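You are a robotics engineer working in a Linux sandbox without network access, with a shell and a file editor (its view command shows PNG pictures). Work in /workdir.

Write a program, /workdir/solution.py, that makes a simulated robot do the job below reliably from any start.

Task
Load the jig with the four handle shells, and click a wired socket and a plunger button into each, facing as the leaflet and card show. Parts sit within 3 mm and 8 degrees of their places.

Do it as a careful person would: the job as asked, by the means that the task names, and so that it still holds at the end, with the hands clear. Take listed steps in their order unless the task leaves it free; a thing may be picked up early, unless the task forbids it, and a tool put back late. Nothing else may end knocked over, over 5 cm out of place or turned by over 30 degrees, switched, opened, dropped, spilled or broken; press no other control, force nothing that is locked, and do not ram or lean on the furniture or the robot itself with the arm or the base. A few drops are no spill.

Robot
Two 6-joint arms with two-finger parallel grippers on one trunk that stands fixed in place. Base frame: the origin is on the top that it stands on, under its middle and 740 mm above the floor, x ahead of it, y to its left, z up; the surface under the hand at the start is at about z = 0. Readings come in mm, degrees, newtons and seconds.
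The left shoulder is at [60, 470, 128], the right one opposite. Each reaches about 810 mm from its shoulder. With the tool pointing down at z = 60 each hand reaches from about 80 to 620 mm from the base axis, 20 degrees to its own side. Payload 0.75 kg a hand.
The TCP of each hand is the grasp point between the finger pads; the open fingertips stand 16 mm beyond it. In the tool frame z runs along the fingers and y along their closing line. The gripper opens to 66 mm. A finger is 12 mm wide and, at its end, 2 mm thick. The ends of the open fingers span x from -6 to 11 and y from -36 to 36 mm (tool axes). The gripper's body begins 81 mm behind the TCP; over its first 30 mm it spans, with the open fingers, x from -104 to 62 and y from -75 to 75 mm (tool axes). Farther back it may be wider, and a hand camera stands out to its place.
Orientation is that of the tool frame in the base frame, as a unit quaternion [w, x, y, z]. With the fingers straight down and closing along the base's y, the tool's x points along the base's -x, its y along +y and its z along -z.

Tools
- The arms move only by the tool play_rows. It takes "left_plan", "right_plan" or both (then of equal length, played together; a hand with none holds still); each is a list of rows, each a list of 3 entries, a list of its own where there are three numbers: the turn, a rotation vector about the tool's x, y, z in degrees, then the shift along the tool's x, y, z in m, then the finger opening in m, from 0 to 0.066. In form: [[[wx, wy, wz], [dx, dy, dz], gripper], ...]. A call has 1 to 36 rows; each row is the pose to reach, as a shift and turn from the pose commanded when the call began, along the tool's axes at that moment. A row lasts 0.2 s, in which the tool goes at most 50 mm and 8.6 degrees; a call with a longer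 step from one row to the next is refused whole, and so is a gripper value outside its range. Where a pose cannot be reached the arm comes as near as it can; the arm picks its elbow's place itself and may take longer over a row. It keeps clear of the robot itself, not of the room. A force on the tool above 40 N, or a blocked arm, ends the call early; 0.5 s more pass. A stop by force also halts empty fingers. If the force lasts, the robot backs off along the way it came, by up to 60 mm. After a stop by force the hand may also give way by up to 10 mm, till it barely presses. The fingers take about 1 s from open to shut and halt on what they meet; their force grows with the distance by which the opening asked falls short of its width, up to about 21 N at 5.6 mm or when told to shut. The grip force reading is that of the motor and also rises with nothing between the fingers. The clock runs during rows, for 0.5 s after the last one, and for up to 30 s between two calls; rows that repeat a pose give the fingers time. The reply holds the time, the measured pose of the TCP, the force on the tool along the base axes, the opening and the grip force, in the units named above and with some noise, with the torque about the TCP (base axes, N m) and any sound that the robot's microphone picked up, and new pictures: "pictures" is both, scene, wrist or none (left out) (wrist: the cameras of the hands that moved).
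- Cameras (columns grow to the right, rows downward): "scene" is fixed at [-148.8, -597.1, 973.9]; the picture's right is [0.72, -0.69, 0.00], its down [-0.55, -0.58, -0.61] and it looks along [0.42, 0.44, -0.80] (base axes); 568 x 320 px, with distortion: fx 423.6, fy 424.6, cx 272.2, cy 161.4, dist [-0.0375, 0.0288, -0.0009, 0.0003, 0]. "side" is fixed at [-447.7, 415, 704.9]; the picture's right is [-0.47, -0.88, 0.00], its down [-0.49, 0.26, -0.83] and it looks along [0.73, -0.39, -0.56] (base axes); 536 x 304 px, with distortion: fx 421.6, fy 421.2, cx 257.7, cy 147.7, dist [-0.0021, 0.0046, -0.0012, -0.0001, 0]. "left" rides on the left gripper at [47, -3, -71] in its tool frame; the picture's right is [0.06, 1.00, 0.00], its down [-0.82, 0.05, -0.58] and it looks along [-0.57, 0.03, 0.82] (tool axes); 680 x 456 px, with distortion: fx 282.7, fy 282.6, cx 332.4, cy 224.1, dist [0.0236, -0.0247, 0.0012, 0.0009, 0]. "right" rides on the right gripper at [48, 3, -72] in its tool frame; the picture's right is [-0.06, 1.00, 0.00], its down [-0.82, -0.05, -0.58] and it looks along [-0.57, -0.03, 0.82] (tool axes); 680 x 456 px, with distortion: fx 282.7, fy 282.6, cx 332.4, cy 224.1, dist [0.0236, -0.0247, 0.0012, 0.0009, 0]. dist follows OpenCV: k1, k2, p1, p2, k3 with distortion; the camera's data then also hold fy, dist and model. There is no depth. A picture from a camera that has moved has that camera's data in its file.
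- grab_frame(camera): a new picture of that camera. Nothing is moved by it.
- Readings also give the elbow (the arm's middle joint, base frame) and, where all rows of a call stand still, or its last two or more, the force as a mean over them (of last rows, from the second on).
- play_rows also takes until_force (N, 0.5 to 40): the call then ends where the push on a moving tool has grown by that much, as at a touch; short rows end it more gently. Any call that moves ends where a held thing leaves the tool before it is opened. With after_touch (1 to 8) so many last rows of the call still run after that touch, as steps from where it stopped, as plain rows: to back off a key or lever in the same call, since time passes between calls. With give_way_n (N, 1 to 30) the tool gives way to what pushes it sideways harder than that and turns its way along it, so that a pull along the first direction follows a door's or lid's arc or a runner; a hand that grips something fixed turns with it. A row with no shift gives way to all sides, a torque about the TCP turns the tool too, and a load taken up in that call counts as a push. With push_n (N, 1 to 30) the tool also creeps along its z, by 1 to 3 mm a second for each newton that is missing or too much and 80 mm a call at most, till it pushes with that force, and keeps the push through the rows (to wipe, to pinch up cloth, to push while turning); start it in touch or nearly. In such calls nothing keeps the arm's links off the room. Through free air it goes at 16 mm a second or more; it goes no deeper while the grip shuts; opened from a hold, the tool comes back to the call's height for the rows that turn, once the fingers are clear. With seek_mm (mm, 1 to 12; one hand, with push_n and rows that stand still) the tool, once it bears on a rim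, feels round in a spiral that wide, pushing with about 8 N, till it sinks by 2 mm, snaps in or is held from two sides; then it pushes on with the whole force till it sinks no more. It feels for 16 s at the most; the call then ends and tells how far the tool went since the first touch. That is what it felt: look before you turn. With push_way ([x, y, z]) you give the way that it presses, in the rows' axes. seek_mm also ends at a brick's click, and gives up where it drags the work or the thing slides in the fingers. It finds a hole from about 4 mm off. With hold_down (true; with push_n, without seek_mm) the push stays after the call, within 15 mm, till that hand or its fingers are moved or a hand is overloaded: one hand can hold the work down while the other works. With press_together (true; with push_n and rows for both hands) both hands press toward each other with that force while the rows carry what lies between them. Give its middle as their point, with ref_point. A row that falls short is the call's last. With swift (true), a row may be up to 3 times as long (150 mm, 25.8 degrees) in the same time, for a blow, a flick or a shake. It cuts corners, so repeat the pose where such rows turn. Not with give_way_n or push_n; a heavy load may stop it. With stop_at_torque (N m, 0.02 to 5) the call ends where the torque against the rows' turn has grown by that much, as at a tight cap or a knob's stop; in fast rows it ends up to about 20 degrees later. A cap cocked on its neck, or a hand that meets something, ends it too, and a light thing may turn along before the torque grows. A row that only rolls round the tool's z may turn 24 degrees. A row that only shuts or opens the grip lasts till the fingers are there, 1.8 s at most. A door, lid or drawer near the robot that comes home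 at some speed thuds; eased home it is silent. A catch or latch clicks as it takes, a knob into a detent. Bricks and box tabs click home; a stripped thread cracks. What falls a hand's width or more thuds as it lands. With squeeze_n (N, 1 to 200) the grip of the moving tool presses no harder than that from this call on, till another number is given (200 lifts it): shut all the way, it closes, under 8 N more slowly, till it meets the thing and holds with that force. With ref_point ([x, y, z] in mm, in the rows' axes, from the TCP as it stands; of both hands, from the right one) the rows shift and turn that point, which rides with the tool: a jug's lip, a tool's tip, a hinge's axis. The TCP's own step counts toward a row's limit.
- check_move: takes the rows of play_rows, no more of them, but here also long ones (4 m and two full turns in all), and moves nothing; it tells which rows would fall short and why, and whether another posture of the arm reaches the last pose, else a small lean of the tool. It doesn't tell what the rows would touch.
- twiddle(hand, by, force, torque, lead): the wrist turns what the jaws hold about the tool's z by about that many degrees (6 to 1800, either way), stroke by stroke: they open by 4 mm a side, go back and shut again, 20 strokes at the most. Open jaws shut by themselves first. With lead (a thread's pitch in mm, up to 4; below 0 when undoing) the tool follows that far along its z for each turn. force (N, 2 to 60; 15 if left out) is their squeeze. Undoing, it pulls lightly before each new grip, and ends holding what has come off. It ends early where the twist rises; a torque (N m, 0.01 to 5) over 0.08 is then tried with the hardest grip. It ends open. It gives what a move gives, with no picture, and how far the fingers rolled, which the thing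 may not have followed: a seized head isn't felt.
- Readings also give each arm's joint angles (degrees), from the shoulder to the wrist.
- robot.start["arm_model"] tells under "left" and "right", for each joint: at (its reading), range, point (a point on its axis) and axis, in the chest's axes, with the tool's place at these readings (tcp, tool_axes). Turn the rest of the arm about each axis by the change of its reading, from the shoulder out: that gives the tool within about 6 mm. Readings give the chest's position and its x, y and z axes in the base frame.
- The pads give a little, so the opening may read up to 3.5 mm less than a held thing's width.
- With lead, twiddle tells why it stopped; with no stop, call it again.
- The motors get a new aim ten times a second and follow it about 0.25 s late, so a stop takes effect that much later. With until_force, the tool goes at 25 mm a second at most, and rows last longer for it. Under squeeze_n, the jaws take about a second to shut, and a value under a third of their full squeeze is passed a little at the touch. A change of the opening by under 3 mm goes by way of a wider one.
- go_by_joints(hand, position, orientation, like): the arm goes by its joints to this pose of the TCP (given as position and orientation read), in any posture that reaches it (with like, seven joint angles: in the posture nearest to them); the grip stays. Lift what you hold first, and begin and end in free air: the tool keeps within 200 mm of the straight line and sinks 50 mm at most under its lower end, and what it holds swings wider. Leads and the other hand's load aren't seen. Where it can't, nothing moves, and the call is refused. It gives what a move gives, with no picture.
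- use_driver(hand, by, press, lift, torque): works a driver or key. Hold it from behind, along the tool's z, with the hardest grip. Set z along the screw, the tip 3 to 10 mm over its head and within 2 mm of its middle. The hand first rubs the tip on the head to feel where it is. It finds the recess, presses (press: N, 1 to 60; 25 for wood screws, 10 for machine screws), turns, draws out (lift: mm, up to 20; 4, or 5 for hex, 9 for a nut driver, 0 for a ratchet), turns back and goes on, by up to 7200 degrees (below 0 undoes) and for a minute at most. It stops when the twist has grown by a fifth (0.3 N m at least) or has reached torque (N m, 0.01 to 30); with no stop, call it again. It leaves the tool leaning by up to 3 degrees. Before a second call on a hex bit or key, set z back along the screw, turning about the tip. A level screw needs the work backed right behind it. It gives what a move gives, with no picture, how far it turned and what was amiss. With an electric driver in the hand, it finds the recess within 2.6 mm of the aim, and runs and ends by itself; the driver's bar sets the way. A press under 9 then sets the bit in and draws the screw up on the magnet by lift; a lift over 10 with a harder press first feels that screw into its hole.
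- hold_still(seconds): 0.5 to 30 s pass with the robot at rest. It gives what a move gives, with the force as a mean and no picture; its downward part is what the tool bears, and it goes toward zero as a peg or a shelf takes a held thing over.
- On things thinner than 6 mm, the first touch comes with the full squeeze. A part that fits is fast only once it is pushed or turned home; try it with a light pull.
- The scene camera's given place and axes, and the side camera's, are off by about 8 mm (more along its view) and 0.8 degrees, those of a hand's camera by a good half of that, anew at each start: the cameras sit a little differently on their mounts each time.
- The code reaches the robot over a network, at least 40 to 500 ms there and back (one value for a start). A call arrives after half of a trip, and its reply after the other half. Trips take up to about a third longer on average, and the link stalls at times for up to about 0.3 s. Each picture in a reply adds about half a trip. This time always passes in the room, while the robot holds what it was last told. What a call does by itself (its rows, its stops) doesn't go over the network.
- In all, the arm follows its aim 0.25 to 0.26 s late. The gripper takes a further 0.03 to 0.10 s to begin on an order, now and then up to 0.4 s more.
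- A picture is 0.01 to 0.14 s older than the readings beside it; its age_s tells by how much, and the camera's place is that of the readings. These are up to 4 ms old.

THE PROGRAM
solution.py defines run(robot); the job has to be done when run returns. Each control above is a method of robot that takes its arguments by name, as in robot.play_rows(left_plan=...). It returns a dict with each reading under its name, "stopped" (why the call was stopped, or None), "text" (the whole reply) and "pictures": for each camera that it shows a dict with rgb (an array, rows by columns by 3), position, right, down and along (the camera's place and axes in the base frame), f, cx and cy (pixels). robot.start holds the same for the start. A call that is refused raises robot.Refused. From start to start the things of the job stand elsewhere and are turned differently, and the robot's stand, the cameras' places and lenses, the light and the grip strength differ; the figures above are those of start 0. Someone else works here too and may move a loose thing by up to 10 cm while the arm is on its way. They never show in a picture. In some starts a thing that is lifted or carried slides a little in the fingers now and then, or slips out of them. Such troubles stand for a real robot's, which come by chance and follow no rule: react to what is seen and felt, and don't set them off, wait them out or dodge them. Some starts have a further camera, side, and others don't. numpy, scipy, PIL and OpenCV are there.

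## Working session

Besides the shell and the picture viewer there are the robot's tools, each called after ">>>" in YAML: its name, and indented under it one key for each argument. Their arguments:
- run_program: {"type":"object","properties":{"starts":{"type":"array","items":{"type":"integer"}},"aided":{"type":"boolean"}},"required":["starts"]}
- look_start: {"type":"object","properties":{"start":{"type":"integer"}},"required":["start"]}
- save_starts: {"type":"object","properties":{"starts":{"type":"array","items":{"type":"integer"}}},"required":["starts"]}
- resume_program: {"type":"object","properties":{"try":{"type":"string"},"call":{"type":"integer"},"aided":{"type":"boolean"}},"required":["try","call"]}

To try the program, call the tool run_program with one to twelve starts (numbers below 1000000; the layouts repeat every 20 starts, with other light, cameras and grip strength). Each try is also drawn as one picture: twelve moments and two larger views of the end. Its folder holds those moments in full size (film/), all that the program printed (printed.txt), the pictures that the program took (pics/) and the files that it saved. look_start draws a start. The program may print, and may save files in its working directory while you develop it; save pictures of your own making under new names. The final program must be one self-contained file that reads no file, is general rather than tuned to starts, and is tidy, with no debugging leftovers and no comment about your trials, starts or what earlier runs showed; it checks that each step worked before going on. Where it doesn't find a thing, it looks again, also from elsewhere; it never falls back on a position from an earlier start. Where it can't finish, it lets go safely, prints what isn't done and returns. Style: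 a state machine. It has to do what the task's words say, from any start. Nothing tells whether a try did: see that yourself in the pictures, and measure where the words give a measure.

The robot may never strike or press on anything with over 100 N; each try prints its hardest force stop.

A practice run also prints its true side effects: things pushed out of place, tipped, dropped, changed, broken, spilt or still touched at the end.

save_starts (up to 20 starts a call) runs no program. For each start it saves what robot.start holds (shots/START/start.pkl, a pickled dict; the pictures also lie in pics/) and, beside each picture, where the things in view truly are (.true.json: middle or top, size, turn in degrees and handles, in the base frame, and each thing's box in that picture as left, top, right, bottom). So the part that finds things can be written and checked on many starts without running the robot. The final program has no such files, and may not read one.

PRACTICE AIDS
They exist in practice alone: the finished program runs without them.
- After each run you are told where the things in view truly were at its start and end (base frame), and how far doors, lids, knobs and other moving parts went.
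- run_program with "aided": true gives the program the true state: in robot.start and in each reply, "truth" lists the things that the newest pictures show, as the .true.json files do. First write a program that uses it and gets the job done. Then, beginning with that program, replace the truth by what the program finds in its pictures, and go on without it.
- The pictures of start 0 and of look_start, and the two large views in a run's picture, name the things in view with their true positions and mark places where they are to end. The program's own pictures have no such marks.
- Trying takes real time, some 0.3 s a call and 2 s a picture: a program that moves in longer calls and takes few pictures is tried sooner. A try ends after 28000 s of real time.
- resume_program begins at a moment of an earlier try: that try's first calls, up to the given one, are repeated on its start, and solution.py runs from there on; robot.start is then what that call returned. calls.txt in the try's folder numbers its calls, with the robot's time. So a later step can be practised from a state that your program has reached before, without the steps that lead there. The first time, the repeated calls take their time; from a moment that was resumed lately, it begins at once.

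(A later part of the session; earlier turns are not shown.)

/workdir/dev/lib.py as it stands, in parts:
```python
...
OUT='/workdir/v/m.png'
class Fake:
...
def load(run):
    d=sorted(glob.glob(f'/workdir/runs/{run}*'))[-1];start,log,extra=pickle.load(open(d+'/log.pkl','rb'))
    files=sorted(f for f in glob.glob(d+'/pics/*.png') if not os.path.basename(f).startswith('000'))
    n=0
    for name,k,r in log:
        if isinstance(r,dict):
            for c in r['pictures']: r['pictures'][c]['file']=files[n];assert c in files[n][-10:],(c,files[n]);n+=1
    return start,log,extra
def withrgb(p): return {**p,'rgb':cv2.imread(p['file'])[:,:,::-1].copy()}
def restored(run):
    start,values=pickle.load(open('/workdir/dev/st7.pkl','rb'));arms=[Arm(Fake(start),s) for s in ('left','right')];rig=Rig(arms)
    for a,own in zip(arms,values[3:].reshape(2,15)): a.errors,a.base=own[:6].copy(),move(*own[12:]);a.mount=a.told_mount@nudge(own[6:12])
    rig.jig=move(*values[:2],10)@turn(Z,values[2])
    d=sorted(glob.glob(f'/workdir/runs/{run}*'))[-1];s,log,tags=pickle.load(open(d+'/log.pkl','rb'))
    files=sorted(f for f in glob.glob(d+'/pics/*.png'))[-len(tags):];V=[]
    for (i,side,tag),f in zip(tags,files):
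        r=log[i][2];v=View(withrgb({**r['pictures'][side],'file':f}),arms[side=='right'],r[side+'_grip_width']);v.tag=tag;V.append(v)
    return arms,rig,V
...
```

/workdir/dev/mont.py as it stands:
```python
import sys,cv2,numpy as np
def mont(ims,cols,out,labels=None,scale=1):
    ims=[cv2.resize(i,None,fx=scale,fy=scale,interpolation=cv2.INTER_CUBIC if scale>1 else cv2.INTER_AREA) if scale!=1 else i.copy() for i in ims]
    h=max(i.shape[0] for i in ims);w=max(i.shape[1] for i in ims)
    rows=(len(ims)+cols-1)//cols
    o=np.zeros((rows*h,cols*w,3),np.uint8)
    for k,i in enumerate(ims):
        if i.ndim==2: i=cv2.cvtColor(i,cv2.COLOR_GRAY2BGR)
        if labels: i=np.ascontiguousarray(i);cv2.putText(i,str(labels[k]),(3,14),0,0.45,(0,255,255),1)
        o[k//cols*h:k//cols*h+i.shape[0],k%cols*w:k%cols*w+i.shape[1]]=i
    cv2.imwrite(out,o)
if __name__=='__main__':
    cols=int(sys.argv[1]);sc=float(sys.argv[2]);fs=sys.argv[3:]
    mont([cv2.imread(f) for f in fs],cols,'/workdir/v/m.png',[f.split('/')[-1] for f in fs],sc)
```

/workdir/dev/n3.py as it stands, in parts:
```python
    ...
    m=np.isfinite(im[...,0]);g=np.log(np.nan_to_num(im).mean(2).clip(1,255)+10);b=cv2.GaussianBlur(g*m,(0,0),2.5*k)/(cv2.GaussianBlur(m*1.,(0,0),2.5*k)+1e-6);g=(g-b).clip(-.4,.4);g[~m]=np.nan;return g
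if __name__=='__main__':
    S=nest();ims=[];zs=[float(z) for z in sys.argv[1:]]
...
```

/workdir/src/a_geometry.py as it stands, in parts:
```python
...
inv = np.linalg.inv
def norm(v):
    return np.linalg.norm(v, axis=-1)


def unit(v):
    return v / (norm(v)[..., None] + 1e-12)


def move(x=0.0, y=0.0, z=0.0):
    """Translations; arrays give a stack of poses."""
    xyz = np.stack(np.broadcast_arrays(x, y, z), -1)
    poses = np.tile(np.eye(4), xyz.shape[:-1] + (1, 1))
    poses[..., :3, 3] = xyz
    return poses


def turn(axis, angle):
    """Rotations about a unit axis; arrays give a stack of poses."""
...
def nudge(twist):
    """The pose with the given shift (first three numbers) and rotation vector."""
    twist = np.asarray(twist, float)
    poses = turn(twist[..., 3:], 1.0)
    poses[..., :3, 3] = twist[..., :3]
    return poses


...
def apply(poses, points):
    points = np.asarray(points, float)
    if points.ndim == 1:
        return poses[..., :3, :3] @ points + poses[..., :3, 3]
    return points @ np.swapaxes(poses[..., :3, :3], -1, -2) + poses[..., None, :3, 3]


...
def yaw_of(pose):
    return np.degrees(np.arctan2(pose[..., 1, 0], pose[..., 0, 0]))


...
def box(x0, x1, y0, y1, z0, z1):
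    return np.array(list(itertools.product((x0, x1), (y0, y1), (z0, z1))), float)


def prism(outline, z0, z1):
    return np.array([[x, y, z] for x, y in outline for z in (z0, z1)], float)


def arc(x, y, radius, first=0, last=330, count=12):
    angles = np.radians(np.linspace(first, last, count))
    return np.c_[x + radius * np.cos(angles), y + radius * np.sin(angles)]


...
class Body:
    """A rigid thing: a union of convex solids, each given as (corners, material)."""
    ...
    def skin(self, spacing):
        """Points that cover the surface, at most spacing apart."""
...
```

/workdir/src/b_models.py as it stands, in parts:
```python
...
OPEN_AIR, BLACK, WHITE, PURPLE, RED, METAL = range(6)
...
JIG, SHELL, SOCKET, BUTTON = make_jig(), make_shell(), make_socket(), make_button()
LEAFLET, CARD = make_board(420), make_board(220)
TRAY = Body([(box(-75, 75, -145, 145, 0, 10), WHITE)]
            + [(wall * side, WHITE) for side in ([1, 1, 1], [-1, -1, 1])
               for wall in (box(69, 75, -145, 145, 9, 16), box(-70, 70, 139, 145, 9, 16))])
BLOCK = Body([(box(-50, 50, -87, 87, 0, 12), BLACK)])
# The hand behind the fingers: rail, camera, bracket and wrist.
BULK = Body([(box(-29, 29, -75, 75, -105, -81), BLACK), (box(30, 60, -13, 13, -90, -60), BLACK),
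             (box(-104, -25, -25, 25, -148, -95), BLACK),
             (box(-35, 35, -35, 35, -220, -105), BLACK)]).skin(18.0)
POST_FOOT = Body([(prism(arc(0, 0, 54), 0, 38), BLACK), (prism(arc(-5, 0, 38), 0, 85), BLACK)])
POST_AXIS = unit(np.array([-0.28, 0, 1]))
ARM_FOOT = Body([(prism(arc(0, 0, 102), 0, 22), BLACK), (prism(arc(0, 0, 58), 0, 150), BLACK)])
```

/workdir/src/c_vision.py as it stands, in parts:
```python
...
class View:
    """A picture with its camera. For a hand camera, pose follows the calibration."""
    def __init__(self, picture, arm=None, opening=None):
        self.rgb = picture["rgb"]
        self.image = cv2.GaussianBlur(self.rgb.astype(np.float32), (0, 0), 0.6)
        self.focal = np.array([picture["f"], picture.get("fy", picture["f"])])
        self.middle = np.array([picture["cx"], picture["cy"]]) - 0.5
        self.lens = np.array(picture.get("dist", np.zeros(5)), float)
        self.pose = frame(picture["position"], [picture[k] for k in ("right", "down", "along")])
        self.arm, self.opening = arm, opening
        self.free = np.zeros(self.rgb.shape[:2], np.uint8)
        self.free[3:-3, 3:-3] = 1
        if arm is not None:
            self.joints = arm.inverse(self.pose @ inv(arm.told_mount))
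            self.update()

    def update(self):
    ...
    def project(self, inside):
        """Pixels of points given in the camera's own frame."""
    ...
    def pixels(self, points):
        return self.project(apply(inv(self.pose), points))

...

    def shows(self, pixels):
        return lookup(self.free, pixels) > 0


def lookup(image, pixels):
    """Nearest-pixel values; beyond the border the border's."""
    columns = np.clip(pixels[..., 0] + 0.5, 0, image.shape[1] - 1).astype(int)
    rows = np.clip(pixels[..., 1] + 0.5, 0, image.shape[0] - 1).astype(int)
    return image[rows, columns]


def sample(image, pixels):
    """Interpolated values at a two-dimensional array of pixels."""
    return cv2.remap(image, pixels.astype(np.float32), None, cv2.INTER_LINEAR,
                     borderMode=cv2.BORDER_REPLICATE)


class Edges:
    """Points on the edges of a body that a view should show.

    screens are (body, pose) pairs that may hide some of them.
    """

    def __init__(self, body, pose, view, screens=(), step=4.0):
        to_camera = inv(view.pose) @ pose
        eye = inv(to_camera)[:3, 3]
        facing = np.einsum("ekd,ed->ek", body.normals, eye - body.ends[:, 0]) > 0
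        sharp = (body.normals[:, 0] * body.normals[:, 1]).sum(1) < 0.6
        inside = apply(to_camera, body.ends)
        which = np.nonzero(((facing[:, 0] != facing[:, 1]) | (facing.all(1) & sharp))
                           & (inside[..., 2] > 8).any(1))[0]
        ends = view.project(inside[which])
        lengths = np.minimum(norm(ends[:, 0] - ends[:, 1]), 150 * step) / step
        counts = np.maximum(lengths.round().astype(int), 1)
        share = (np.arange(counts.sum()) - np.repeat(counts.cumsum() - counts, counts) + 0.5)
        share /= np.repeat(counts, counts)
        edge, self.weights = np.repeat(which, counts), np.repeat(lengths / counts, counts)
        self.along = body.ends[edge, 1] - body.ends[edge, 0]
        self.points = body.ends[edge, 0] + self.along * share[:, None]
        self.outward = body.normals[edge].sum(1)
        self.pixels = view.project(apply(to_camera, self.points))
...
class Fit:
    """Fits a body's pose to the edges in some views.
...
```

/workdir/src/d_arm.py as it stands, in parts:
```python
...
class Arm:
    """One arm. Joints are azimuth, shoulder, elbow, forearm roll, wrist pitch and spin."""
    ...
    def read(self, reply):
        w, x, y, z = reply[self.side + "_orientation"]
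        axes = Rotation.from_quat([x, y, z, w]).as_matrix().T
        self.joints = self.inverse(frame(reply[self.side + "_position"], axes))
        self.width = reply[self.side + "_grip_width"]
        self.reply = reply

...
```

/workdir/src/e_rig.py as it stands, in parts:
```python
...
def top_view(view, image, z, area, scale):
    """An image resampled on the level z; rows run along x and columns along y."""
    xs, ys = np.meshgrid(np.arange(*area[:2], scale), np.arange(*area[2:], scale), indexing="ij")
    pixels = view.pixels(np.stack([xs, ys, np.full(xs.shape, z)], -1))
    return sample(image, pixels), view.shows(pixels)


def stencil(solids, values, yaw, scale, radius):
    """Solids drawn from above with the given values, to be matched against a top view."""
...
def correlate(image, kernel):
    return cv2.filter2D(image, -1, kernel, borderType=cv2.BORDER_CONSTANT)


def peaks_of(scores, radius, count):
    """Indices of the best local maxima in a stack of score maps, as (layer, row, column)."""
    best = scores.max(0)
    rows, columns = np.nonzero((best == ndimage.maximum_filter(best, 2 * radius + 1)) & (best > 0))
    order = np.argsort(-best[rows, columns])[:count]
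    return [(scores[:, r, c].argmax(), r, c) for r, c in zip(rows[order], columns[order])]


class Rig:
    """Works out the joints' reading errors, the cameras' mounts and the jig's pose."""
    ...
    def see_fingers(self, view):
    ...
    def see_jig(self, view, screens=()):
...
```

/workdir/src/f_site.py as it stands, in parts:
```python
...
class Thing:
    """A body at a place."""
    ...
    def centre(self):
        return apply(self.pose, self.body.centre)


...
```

View /workdir/v/m.png

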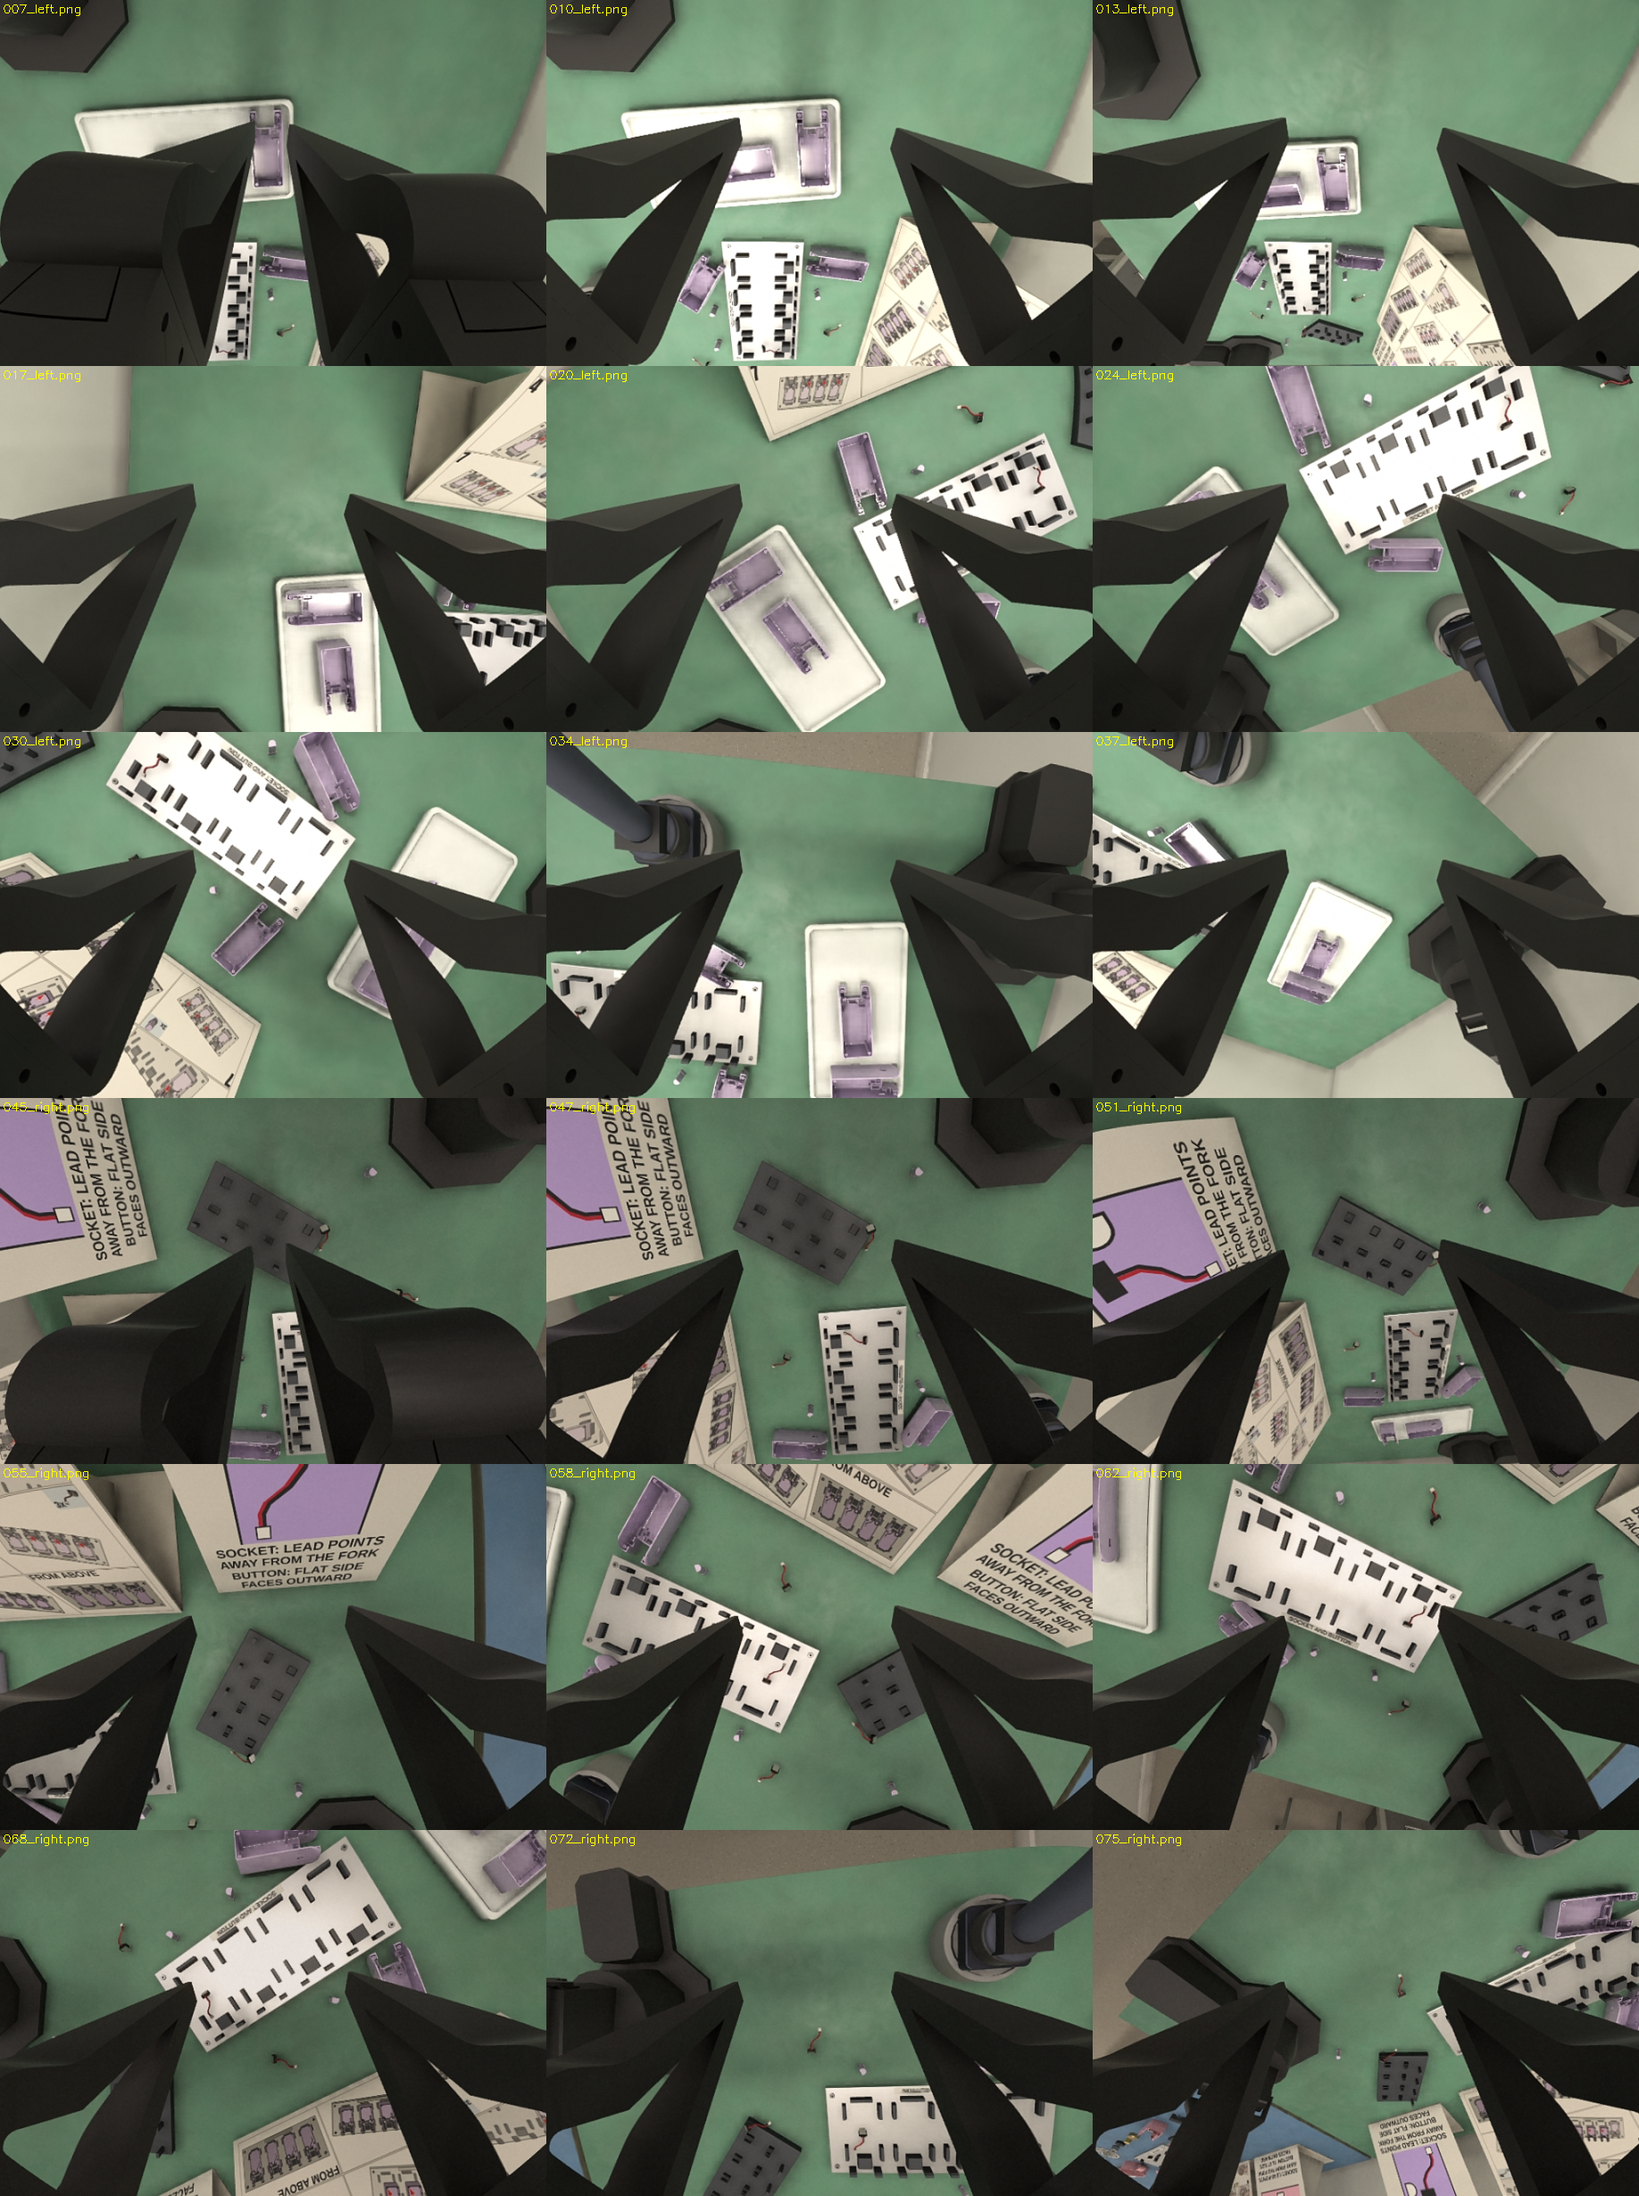

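```bash
cd /workdir/dev; cat > v7.py <<'E'
from lib import *
def survey(run):
    f=f'/workdir/dev/cache_{run}.pkl'
    start,log,tags=load(run);rb=Fake(start);arms=[Arm(rb,s) for s in ('left','right')];rig=Rig(arms);V=[]
    for t in tags:
        if len(t)!=3: truth=t[1];continue
        i,side,tag=t;a=arms[side=='right'];r=log[i][2];v=View(withrgb(r['pictures'][side]),a,r[side+'_grip_width']);v.tag=tag;v.call=i;V.append(v)
    S=[v for v in V if v.tag=='survey']
    if os.path.exists(f):
        rig.values=pickle.load(open(f,'rb'))
        for a,own in zip(arms,rig.values[3:].reshape(2,15)): a.errors,a.base=own[:6].copy(),move(*own[12:]);a.mount=a.told_mount@nudge(own[6:12])
        rig.jig=move(*rig.values[:2],10)@turn(Z,rig.values[2])
    else:
        for a in arms: rig.see_fingers(View(start['pictures'][a.side],a,a.width))
        for v in V:
            if v.tag=='fing': rig.see_fingers(v)
        for k,v in enumerate(S):
            if k%8 in (3,5): rig.see_fingers(v)
        todo=S
        for k in range(3): todo=[v for v in todo if rig.see_jig(v) is None]
        pickle.dump(rig.values,open(f,'wb'))
    for v in V: v.update()
    T=[]
    for t in truth:
        if not any(u['name']==t['name'] and norm(np.subtract(u['centre'],t['centre']))<6 for u in T): T.append(t)
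    return arms,rig,S,[v for v in V if isinstance(v.tag,dict)],T
RUNS=['012_start23','012_start25','012_start27','012_start39']
if __name__=='__main__':
    ims=[]
    for run in RUNS:
        t=time.time();arms,rig,S,C,T=survey(run);print(time.time()-t)
        st=[]
        for v in S:
            im,sh=top_view(v,v.image,5,(-200,760,-600,600),1.5);im=im/np.median(v.image[v.free>0][:,1])*130;im[~sh]=np.nan;st.append(im)
        ims.append(np.nan_to_num(np.nanmedian(st,0)).clip(0,255).astype(np.uint8)[::-1,::-1,::-1])
    mont(ims,2,OUT)
E
python v7.py 2>&1 | grep -v Warn
```

```text
  ims.append(np.nan_to_num(np.nanmedian(st,0)).clip(0,255).astype(np.uint8)[::-1,::-1,::-1])
1.4113621711730957
1.355705738067627
2.3777987957000732
2.1738972663879395
```

View /workdir/v/m.png

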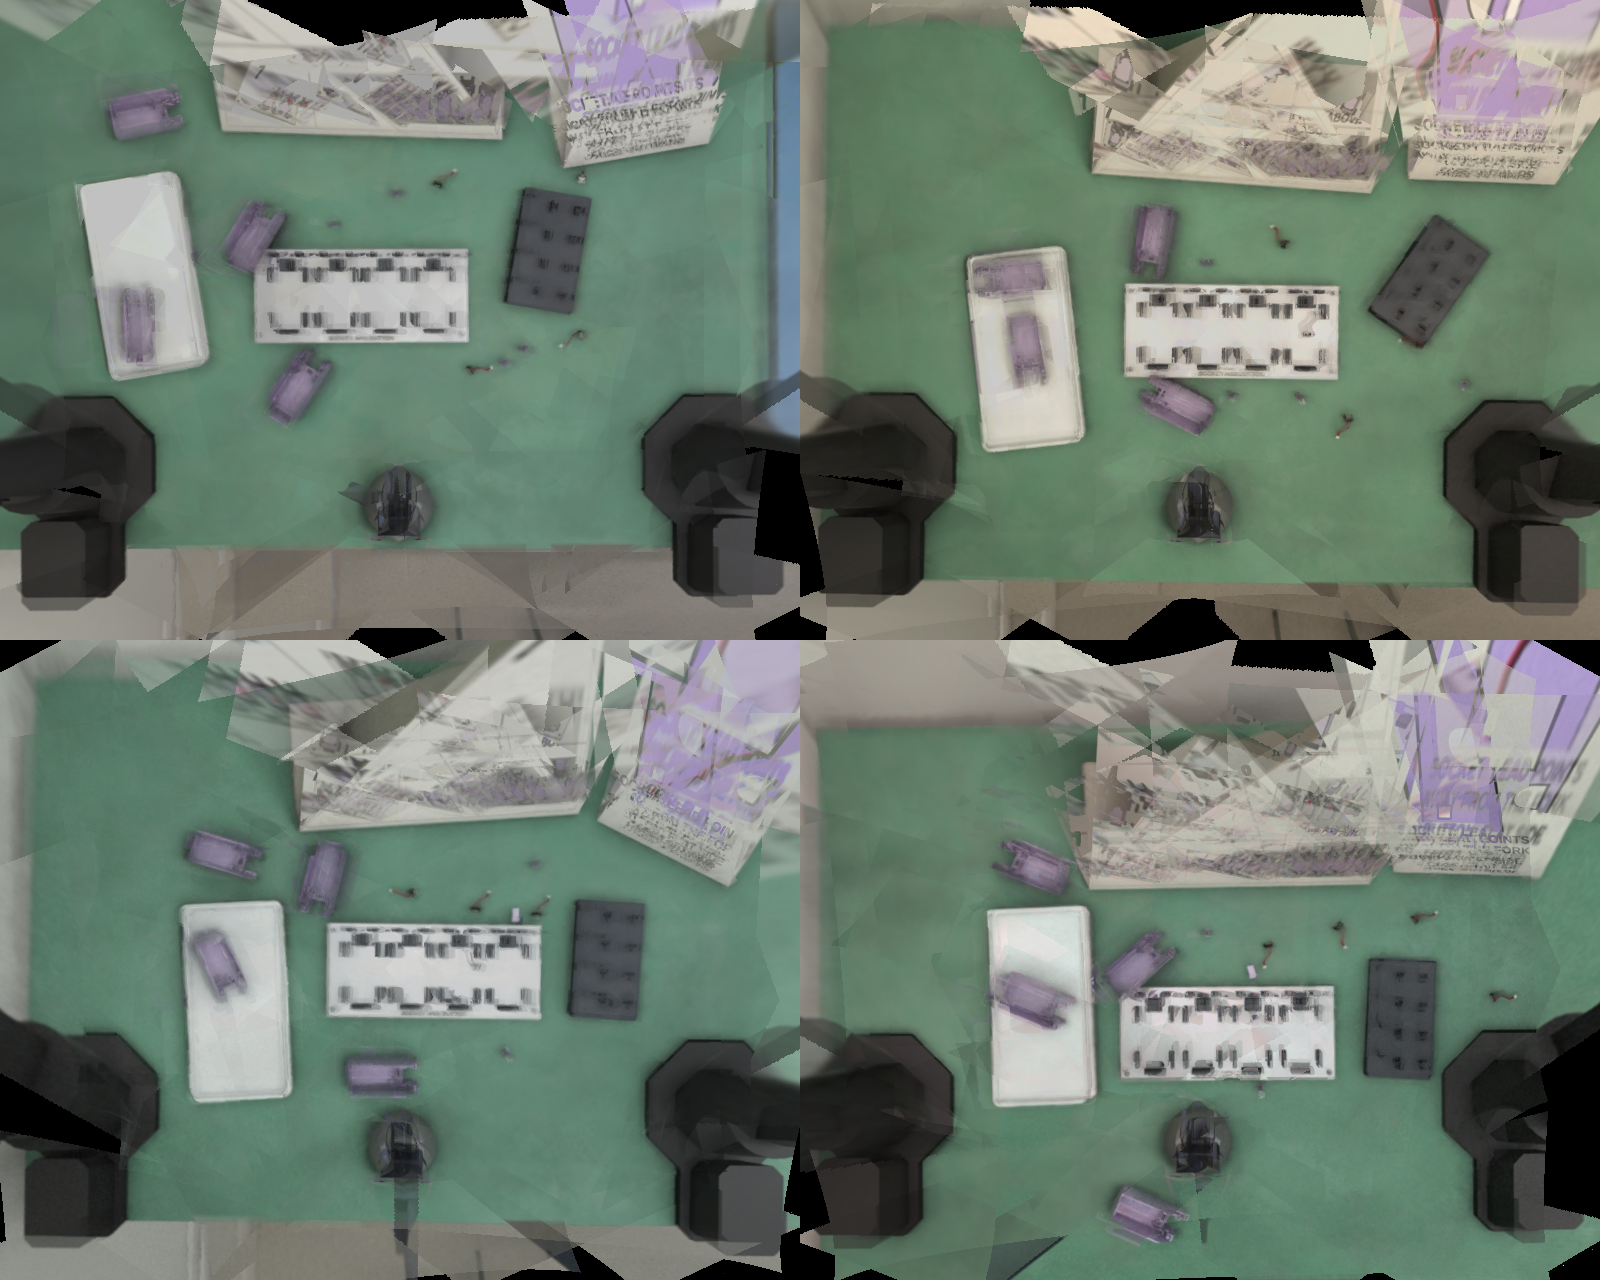

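```bash
cd /workdir/dev; cat > b1.py <<'E'
from v7 import *
ims=[]
for run in RUNS[1:]:
    arms,rig,S,C,T=survey(run);t=[t for t in T if t['name'][:4]=='long'][0];P=move(*t['centre'][:2],0)@turn(Z,t['yaw'])
    W=sorted([v for v in S+C if v.shows(v.pixels(apply(P,BLOCK.corners))).mean()>.7],key=lambda v:norm(v.eye-P[:3,3]))
    print(run,[apply(inv(P),v.eye).round() for v in W[:3]])
    for v in W[:3]:
        xs,ys=np.meshgrid(np.arange(-110,110,.42),np.arange(-70,70,.42));px=v.pixels(apply(P,np.stack([xs,ys,np.full(xs.shape,12.)],-1).reshape(-1,3))).reshape(*xs.shape,2)
        im=sample(v.rgb,px)[::-1,:,::-1];ims.append((255*(im/140.).clip(0,1)**.8).astype(np.uint8))
    for nm,q in (('table',[[200,-0,0]]),):
        pass
mont(ims,3,OUT)
for run in RUNS:
    arms,rig,S,C,T=survey(run)
    for a in arms:
        out=[]
        for nm,pts in (('table',None),('tray',[move(*t['centre'])@turn(Z,t['yaw']) for t in T if t['name'][:4]=='narr']),('shell',[move(*t['centre'])@turn(Z,t['yaw']) for t in T if t['name'][:4]=='hand']),('button',[move(*t['centre']) for t in T if t['name'][:4]=='plun'])):
            cs=[]
            for v in S:
                if v.arm is not a: continue
                p=np.c_[np.random.uniform(50,400,200),np.random.uniform(-400,400,200),np.zeros(200)] if pts is None else np.vstack([apply(P,np.random.uniform(-1,1,(20,3))*{'tray':[60,60,0],'shell':[30,15,0],'button':[2,2,5]}[nm]) for P in pts])
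                uv=v.pixels(p);cs.append(lookup(v.image,uv)[v.shows(uv)])
            c=np.log(np.vstack(cs)+12);out.append((nm,np.median(np.c_[(c[:,0]+c[:,2])/2-c[:,1],c[:,0]-c[:,2],np.exp(c[:,1])],0).round(2).tolist()))
        print(run,a.side,out)
E
python b1.py
```

```text
012_start25 [array([ 44.,   0., 335.]), array([-20., 120., 332.]), array([138., 110., 320.])]
012_start27 [array([ 65.,  33., 332.]), array([-121.,   75.,  331.]), array([ 81., 163., 333.])]
012_start39 [array([ 22., 230., 131.]), array([ 50., 144., 330.]), array([-139.,  175.,  340.])]
012_start23 left [('table', [-0.17000000178813934, -0.07000000029802322, 194.4600067138672]), ('tray', [-0.0, 0.0, 266.2699890136719]), ('shell', [0.11999999731779099, -0.03999999910593033, 161.80999755859375]), ('button', [-0.009999999776482582, -0.05000000074505806, 163.85000610351562])]
012_start23 right [('table', [-0.20000000298023224, -0.12999999523162842, 166.39999389648438]), ('tray', [-0.009999999776482582, -0.009999999776482582, 257.8599853515625]), ('shell', [0.11999999731779099, -0.09000000357627869, 142.82000732421875]), ('button', [0.029999999329447746, -0.10000000149011612, 148.13999938964844])]
012_start25 left [('table', [-0.029999999329447746, 0.009999999776482582, 178.8000030517578]), ('tray', [-0.019999999552965164, 0.07999999821186066, 236.0]), ('shell', [0.10999999940395355, 0.019999999552965164, 160.6999969482422]), ('button', [-0.029999999329447746, 0.019999999552965164, 114.33000183105469])]
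012_start25 right [('table', [-0.20000000298023224, 0.009999999776482582, 131.27999877929688]), ('tray', [0.07999999821186066, 0.03999999910593033, 144.6300048828125]), ('shell', [0.10999999940395355, 0.029999999329447746, 124.25]), ('button', [0.019999999552965164, 0.03999999910593033, 105.1500015258789])]
012_start27 left [('table', [-0.09000000357627869, -0.10000000149011612, 155.16000366210938]), ('tray', [-0.009999999776482582, -0.009999999776482582, 221.22000122070312]), ('shell', [0.10999999940395355, -0.09000000357627869, 137.75]), ('button', [-0.019999999552965164, -0.10000000149011612, 108.26000213623047])]
012_start27 right [('table', [-0.1899999976158142, -0.15000000596046448, 163.0]), ('tray', [-0.019999999552965164, -0.03999999910593033, 253.3300018310547]), ('shell', [0.11999999731779099, -0.11999999731779099, 148.83999633789062]), ('button', [-0.03999999910593033, -0.12999999523162842, 152.60000610351562])]
012_start39 left [('table', [-0.10000000149011612, -0.019999999552965164, 163.6999969482422]), ('tray', [0.019999999552965164, 0.03999999910593033, 205.0]), ('shell', [0.14000000059604645, -0.009999999776482582, 145.24000549316406]), ('button', [-0.03999999910593033, -0.009999999776482582, 176.69000244140625])]
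012_start39 right [('table', [-0.07000000029802322, -0.09000000357627869, 141.63999938964844]), ('tray', [-0.029999999329447746, -0.019999999552965164, 198.47999572753906]), ('shell', [0.10999999940395355, -0.09000000357627869, 130.0800018310547]), ('button', [-0.009999999776482582, -0.07000000029802322, 147.7100067138672])]
```

View /workdir/v/m.png

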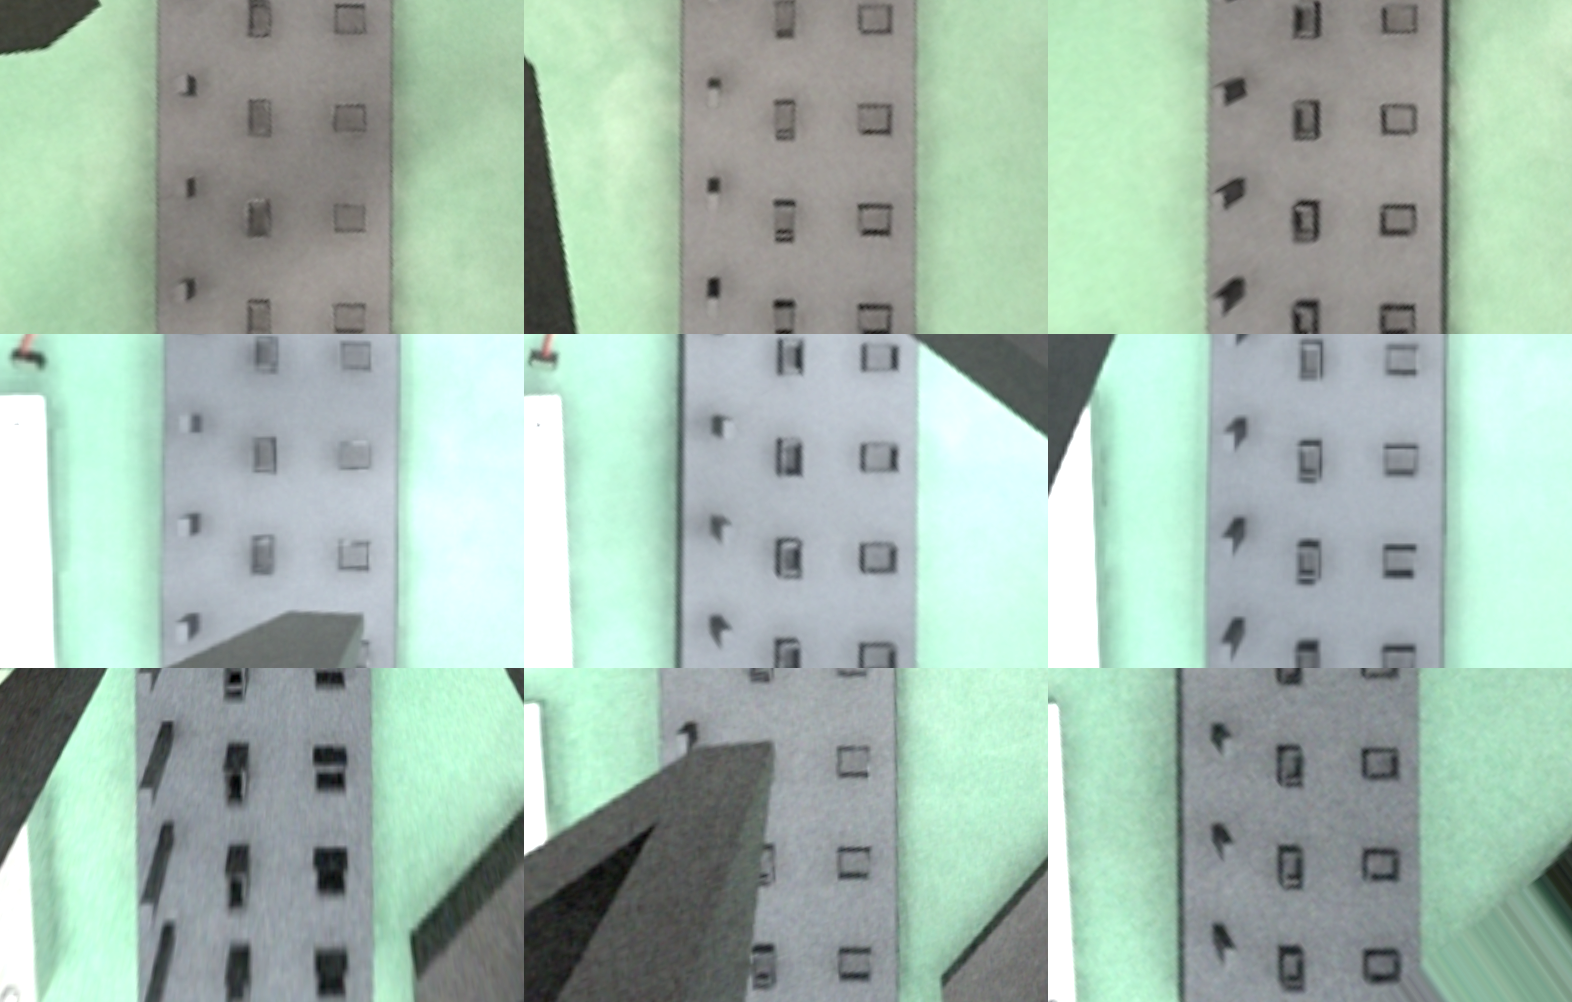

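```bash
cd /workdir; python - <<'E'
p='src/b_models.py';s=open(p).read()
s=s.replace('''BLOCK = Body([(box(-50, 50, -87, 87, 0, 12), BLACK)])
''','''BLOCK = Body([(box(-50, 50, -87, 87, 0, 12), BLACK)]
             + [(pocket + y * Y, BLACK) for y in (-63, -21, 21, 63)
                for pocket in (box(-11.5, -2, -8.5, 8.5, 11, 18), box(24, 38, -6.5, 6.5, 11, 18),
                               box(-39, -34, 10.5, 16, 11, 28))])
''')
open(p,'w').write(s)
p='src/c_vision.py';s=open(p).read()
s=s.replace('''    def shows(self, pixels):
        return lookup(self.free, pixels) > 0
''','''    def shows(self, pixels):
        return lookup(self.free, pixels) > 0

    def without(self, things, margin=2):
        """The same picture with these things masked out."""
        other, covered = copy.copy(self), np.zeros_like(self.free)
        for thing in things:
            inside = apply(inv(self.pose) @ thing.pose, thing.body.skin(25.0))
            pixels = self.project(inside[inside[:, 2] > 0.4 * norm(inside[:, :2])])
            if len(pixels):
                cv2.fillConvexPoly(covered, cv2.convexHull(pixels.round().astype(np.int32)), 1)
        other.free = self.free * (cv2.dilate(covered, np.ones((2 * margin + 1,) * 2, np.uint8)) == 0)
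        return other

    def tint(self, name):
        """A map from 0 to 1 of how much each pixel looks like the named stuff."""
        if name not in self.tints:
            self.tints[name] = tint_map(self.image, name).astype(np.float32)
        return self.tints[name]


def ramp(values, low, high):
    return np.clip((values - low) / (high - low), 0, 1)


def bumps(image, size):
    """What is narrower than size and brighter than its surroundings."""
    return cv2.morphologyEx(image, cv2.MORPH_TOPHAT, np.ones((size, size), np.uint8))


def tint_map(image, name):
    red, green, blue = np.moveaxis(np.log(image + 12), -1, 0)
    violet = (red + blue) / 2 - green
    table = ramp(violet, -0.07, -0.13)
    light = green - np.average(green, weights=table + 1e-3)
    warmth = red - blue - np.average(red - blue, weights=table + 1e-3)
    if name == "table":
        return table
    if name == "pale":
        return (1 - table) * ramp(light, -0.2, 0.1)
    if name == "dark":
        return ramp(light, -0.3, -0.55)
    if name == "purple":
        return (ramp(violet, -0.14, -0.02) * 0.4 + ramp(violet, 0.02, 0.09) * 0.6) * ramp(
            light, -1.0, -0.6) * ramp(warmth, 0.3, 0.15)
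    return ramp(np.minimum(red - green + 0.05, warmth), 0.06, 0.3)
''')
s=s.replace("        self.arm, self.opening = arm, opening\n","        self.arm, self.opening, self.tints = arm, opening, {}\n")
open(p,'w').write(s)
p='src/e_rig.py';s=open(p).read()
s=s.replace('''    xs, ys = np.meshgrid(np.arange(*area[:2], scale), np.arange(*area[2:], scale), indexing="ij")
    pixels = view.pixels(np.stack([xs, ys, np.full(xs.shape, z)], -1))
    return''','''    xs, ys = np.meshgrid(np.arange(*area[:2], 4 * scale) + 1.5 * scale,
                         np.arange(*area[2:], 4 * scale) + 1.5 * scale, indexing="ij")
    pixels = view.pixels(np.stack([xs, ys, np.full(xs.shape, z)], -1)).astype(np.float32)
    pixels = cv2.resize(pixels, None, fx=4, fy=4)
    return''')
open(p,'w').write(s)
E
cat > src/g_find.py <<'E'
# --------------------------------------------------------------------------- finding things

TABLE = (-200, 800, -600, 600)


def fuse(views, image_of, z, scale, area=TABLE):
    """The mean over the views of an image that each gives, resampled on the level z."""
    total, count = 0, 0.7
    for view in views:
        values, shown = top_view(view, image_of(view), z, area, scale)
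        total, count = total + values * shown, count + shown
    return (total / count).astype(np.float32)


def matches(chart, solids, values, yaws, scale, count):
    """Level poses at which a stencil best matches a chart of the table."""
    radius = norm(np.vstack(solids)[:, :2]).max()
    scores = np.array([correlate(chart, stencil(solids, values, yaw, scale, radius)) for yaw in yaws])
    return [move(TABLE[0] + row * scale, TABLE[2] + column * scale) @ turn(Z, yaws[layer])
            for layer, row, column in peaks_of(scores, int(24 / scale), count)]


def find_fixture(body, tint, views):
    """The tray, the parts block or one of the boards, each of which stands on the table."""
    width, depth, height = body.corners.max(0)
    board = height > 100
    back = 70 - depth if board else depth
    solids = [box(-width - 16, width + 16, -depth - 16, back + 16 * (not board), 0, 0),
              box(-width, width, -depth, back, 0, 0)]
    chart = fuse(views, lambda view: view.tint(tint), 0 if board else 8, 4)

    def outline(edges):
        on_face = np.abs(edges.points @ [0, 1, -153 / 265] + depth) < 1
        return (edges.outer == OPEN_AIR) & (on_face if board else edges.points[:, 2] < 17)

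    fits = [Fit(body, pose, views, (9, 6, 4, 2.5), (pose, (20, 20, 0.1, 0.05, 0.05, 5)),
                select=outline, step=12, slack=1.0)
            for pose in matches(chart, solids, [-1.5, 1], np.arange(-138, -41, 3), 4, 4)]
    return max(fits, key=lambda fit: fit.score * np.sqrt(fit.count), default=None), fits
E
cat > dev/f1.py <<'E'
from v7 import *
ims=[]
for run in RUNS:
    arms,rig,S,C,T=survey(run);things=[Thing(JIG,rig.jig)]+[Thing(ARM_FOOT,move(*a.shoulder[:2])) for a in arms]
    for nm,B,tint in (('leaf',LEAFLET,'pale'),('deta',CARD,'pale'),('narr',TRAY,'pale'),('long',BLOCK,'dark')):
        t0=time.time();f,fits=find_fixture(B,tint,[v.without(things) for v in S]);things.append(Thing(B,f.pose));t=[t for t in T if t['name'][:4]==nm][0]
        print(run,nm,things[-1].centre-t['centre'],'%.1f'%(yaw_of(f.pose)-t['yaw']),[(round(g.score,2).item() if g.score else 0,int(g.count)) for g in fits],'%.1fs'%(time.time()-t0))
    pickle.dump([t.pose for t in things[3:]],open(f'cache_fix_{run}.pkl','wb'))
E
cd dev; python f1.py
```

```text
012_start23 leaf [ 4.77  3.1  -0.49] 0.1 [(0.88, 179), (0.0, 29), (0.02, 48), (0.11, 111)] 0.4s
012_start23 deta [ 6.92 -0.26 -0.49] -0.2 [(0.75, 188), (0.0, 35), (0.08, 186), (0.0, 23)] 0.3s
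012_start23 narr [ 1.24  1.42 -0.09] 0.5 [(0.5, 338), (0.03, 231), (0.02, 134), (0.05, 115)] 0.3s
012_start23 long [ 3.13  2.46 -0.04] 0.4 [(0.75, 311), (0.15, 59), (0.08, 56), (0.06, 162)] 0.4s
012_start25 leaf [ 0.74 -7.98 -0.46] -1.0 [(0.9, 349), (0.18, 339), (0.1, 165), (0.09, 131)] 0.4s
012_start25 deta [-4.35 -7.21 -0.43] -0.4 [(0.91, 295), (0.4, 181), (0.01, 83), (0.0, 12)] 0.3s
012_start25 narr [ 3.23 -1.59 -0.03] -0.6 [(0.61, 565), (0.01, 113), (0.05, 86), (0.04, 103)] 0.3s
012_start25 long [-3.45 -3.63 -0.03] -0.2 [(0.73, 255), (0.09, 68), (0.14, 54), (0.05, 142)] 0.3s
012_start27 leaf [  0.88 -10.78  -0.46] -0.3 [(0.91, 320), (0.04, 39), (0.09, 57), (0.08, 54)] 0.3s
012_start27 deta [-4.44 -8.83 -0.36] -0.8 [(0.8, 199), (0.04, 40), (0.04, 82), (0.29, 123)] 0.3s
012_start27 narr [ 2.95 -6.33 -0.02] -1.0 [(0.55, 456), (0.04, 234), (0.02, 235), (0.03, 55)] 0.3s
012_start27 long [-2.32 -6.85 -0.04] -0.6 [(0.76, 315), (0.14, 61), (0.14, 51), (0.09, 142)] 0.4s
012_start39 leaf [ 8.14  5.01 -0.4 ] 0.1 [(0.84, 512), (0.11, 149), (0.39, 556), (0.1, 170)] 0.4s
012_start39 deta [235.42 792.88  -0.5 ] 2.5 [(0.11, 97), (0.22, 130), (0.03, 130), (0.14, 146)] 0.3s
012_start39 narr [ 6.07  6.21 -0.02] 0.4 [(0.57, 547), (0.14, 131), (0.13, 187), (0.1, 213)] 0.4s
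012_start39 long [10.26  2.61 -0.  ] 0.5 [(0.81, 250), (0.15, 46), (0.18, 51), (0.1, 156)] 0.4s
```

```bash
cd /workdir/dev; cat > f2.py <<'E'
from v7 import *
ims=[]
for run in RUNS:
    arms,rig,S,C,T=survey(run);things=[Thing(JIG,rig.jig)]+[Thing(ARM_FOOT,move(*a.shoulder[:2])) for a in arms]+[Thing(LEAFLET,pickle.load(open(f'cache_fix_{run}.pkl','rb'))[0])]
    W=[v.without(things) for v in S]
    ims+=[(np.dstack([fuse(W,lambda v:v.tint(n),0,4) for n in ('pale','table','dark')])*255).astype(np.uint8)[::-1,::-1]]
mont(ims,4,OUT,scale=1.3)
E
python f2.py
```

```text
(no output)
```

View /workdir/v/m.png

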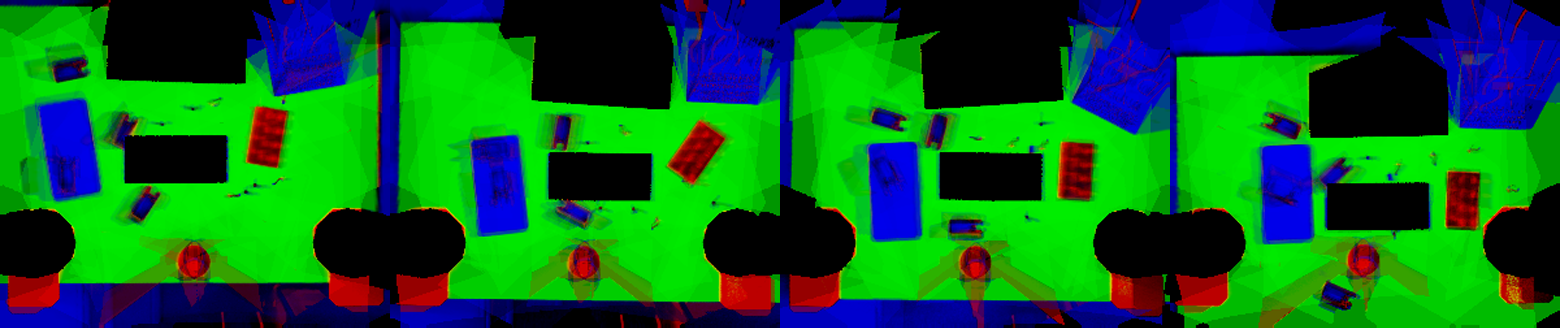

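```bash
cd /workdir; python - <<'E'
p='src/g_find.py';s=open(p).read()
s=s.replace("lambda view: view.tint(tint), 0 if","lambda view: view.tint(tint) - view.tint(\"table\"), 0 if").replace("[-1.5, 1], np.arange(-138, -41, 3), 4, 4)","[-1.5, 1], np.arange(-138, -41, 3), 4, 6)")
open(p,'w').write(s)
p='src/b_models.py';s=open(p).read()
s=s.replace('''POST_FOOT = Body([(prism(arc(0, 0, 54), 0, 38), BLACK), (prism(arc(-5, 0, 38), 0, 85), BLACK)])
POST_AXIS = unit(np.array([-0.28, 0, 1]))
''','''POST_FOOT = Body([(prism(arc(0, 0, 54), 0, 38), BLACK), (prism(arc(-5, 0, 38), 0, 85), BLACK)])
POST_AXIS = unit(np.array([-0.28, 0, 1]))
POST = Body([(np.vstack([prism(arc(0, 0, 30), 0, 0) + h * POST_AXIS for h in (60, 420)]), BLACK)])
''')
open(p,'w').write(s)
E
cd dev; python f1.py | grep deta; cat > f3.py <<'E'
from v7 import *
def world(run):
    arms,rig,S,C,T=survey(run);fx=[Thing(B,p) for B,p in zip((LEAFLET,CARD,TRAY,BLOCK),pickle.load(open(f'cache_fix_{run}.pkl','rb')))]
    tall=fx[:2]+[Thing(ARM_FOOT,move(*a.shoulder[:2])) for a in arms]+[Thing(POST_FOOT,move()),Thing(POST,move())]
    # map truth into the calibrated frame
    A=np.array([[t for t in T if t['name'][:4]==nm][0]['centre'][:2] for nm in ('leaf','deta','narr','long')]);B=np.array([f.centre[:2] for f in fx])
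    a,b=A-A.mean(0),B-B.mean(0);th=np.degrees(np.arctan2((a[:,0]*b[:,1]-a[:,1]*b[:,0]).sum(),(a*b).sum()));M=move(*B.mean(0))@turn(Z,th)@move(*-A.mean(0))
    for t in T+[v.tag for v in C]:
        if 'c' not in t: t['c']=apply(M,t['centre']);t['y']=t['yaw']+th
    return arms,rig,[v.without(tall) for v in S],C,T,fx,tall
if __name__=='__main__':
  ims=[]
  for run in RUNS:
    arms,rig,S,C,T,fx,tall=world(run);t0=time.time()
    for v in S:
        v.tints['r']=cv2.GaussianBlur(v.tint('red'),(0,0),1.2)*3;v.tints['b']=bumps(cv2.GaussianBlur(v.tint('purple'),(0,0),1),17)
    ch=[np.max([fuse(S,lambda v:v.tint(n),z,1.5,(-140,640,-540,540)) for z in range(3,28,4)],0) for n in 'br'];print(time.time()-t0)
    im=(np.dstack([ch[0],ch[0],ch[1]]).clip(0,1)**.7*255).astype(np.uint8)
    for t in T:
        if t['name'][0] in 'wp':
            r,c=(t['c'][:2]-[-140,-540])/1.5;cv2.circle(im,(int(c),int(r)),17,(0,0,255) if t['name'][0]=='w' else (255,255,0),1)
    ims.append(im[::-1,::-1])
  mont(ims,2,OUT)
E
python f3.py
```

```text
012_start23 deta [ 6.62  0.55 -0.48] -0.3 [(0.8, 187), (0.04, 169), (0.12, 142), (0.08, 223), (0.05, 212), (0.0, 35)] 0.4s
012_start25 deta [-4.35 -7.2  -0.43] -0.4 [(0.91, 295), (0.21, 165), (0.05, 82), (0.05, 177), (0.06, 226), (0.07, 190)] 0.4s
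012_start27 deta [-4.44 -8.83 -0.36] -0.8 [(0.8, 199), (0.06, 186), (0.04, 80), (0.04, 40), (0.03, 44), (0.07, 214)] 0.4s
012_start39 deta [10.99  7.45 -0.48] 0.3 [(0.79, 145), (0.22, 130), (0.3, 119), (0.05, 142), (0.07, 156), (0.06, 240)] 0.4s
1.330125093460083
1.097231388092041
1.236039161682129
1.1775448322296143
```

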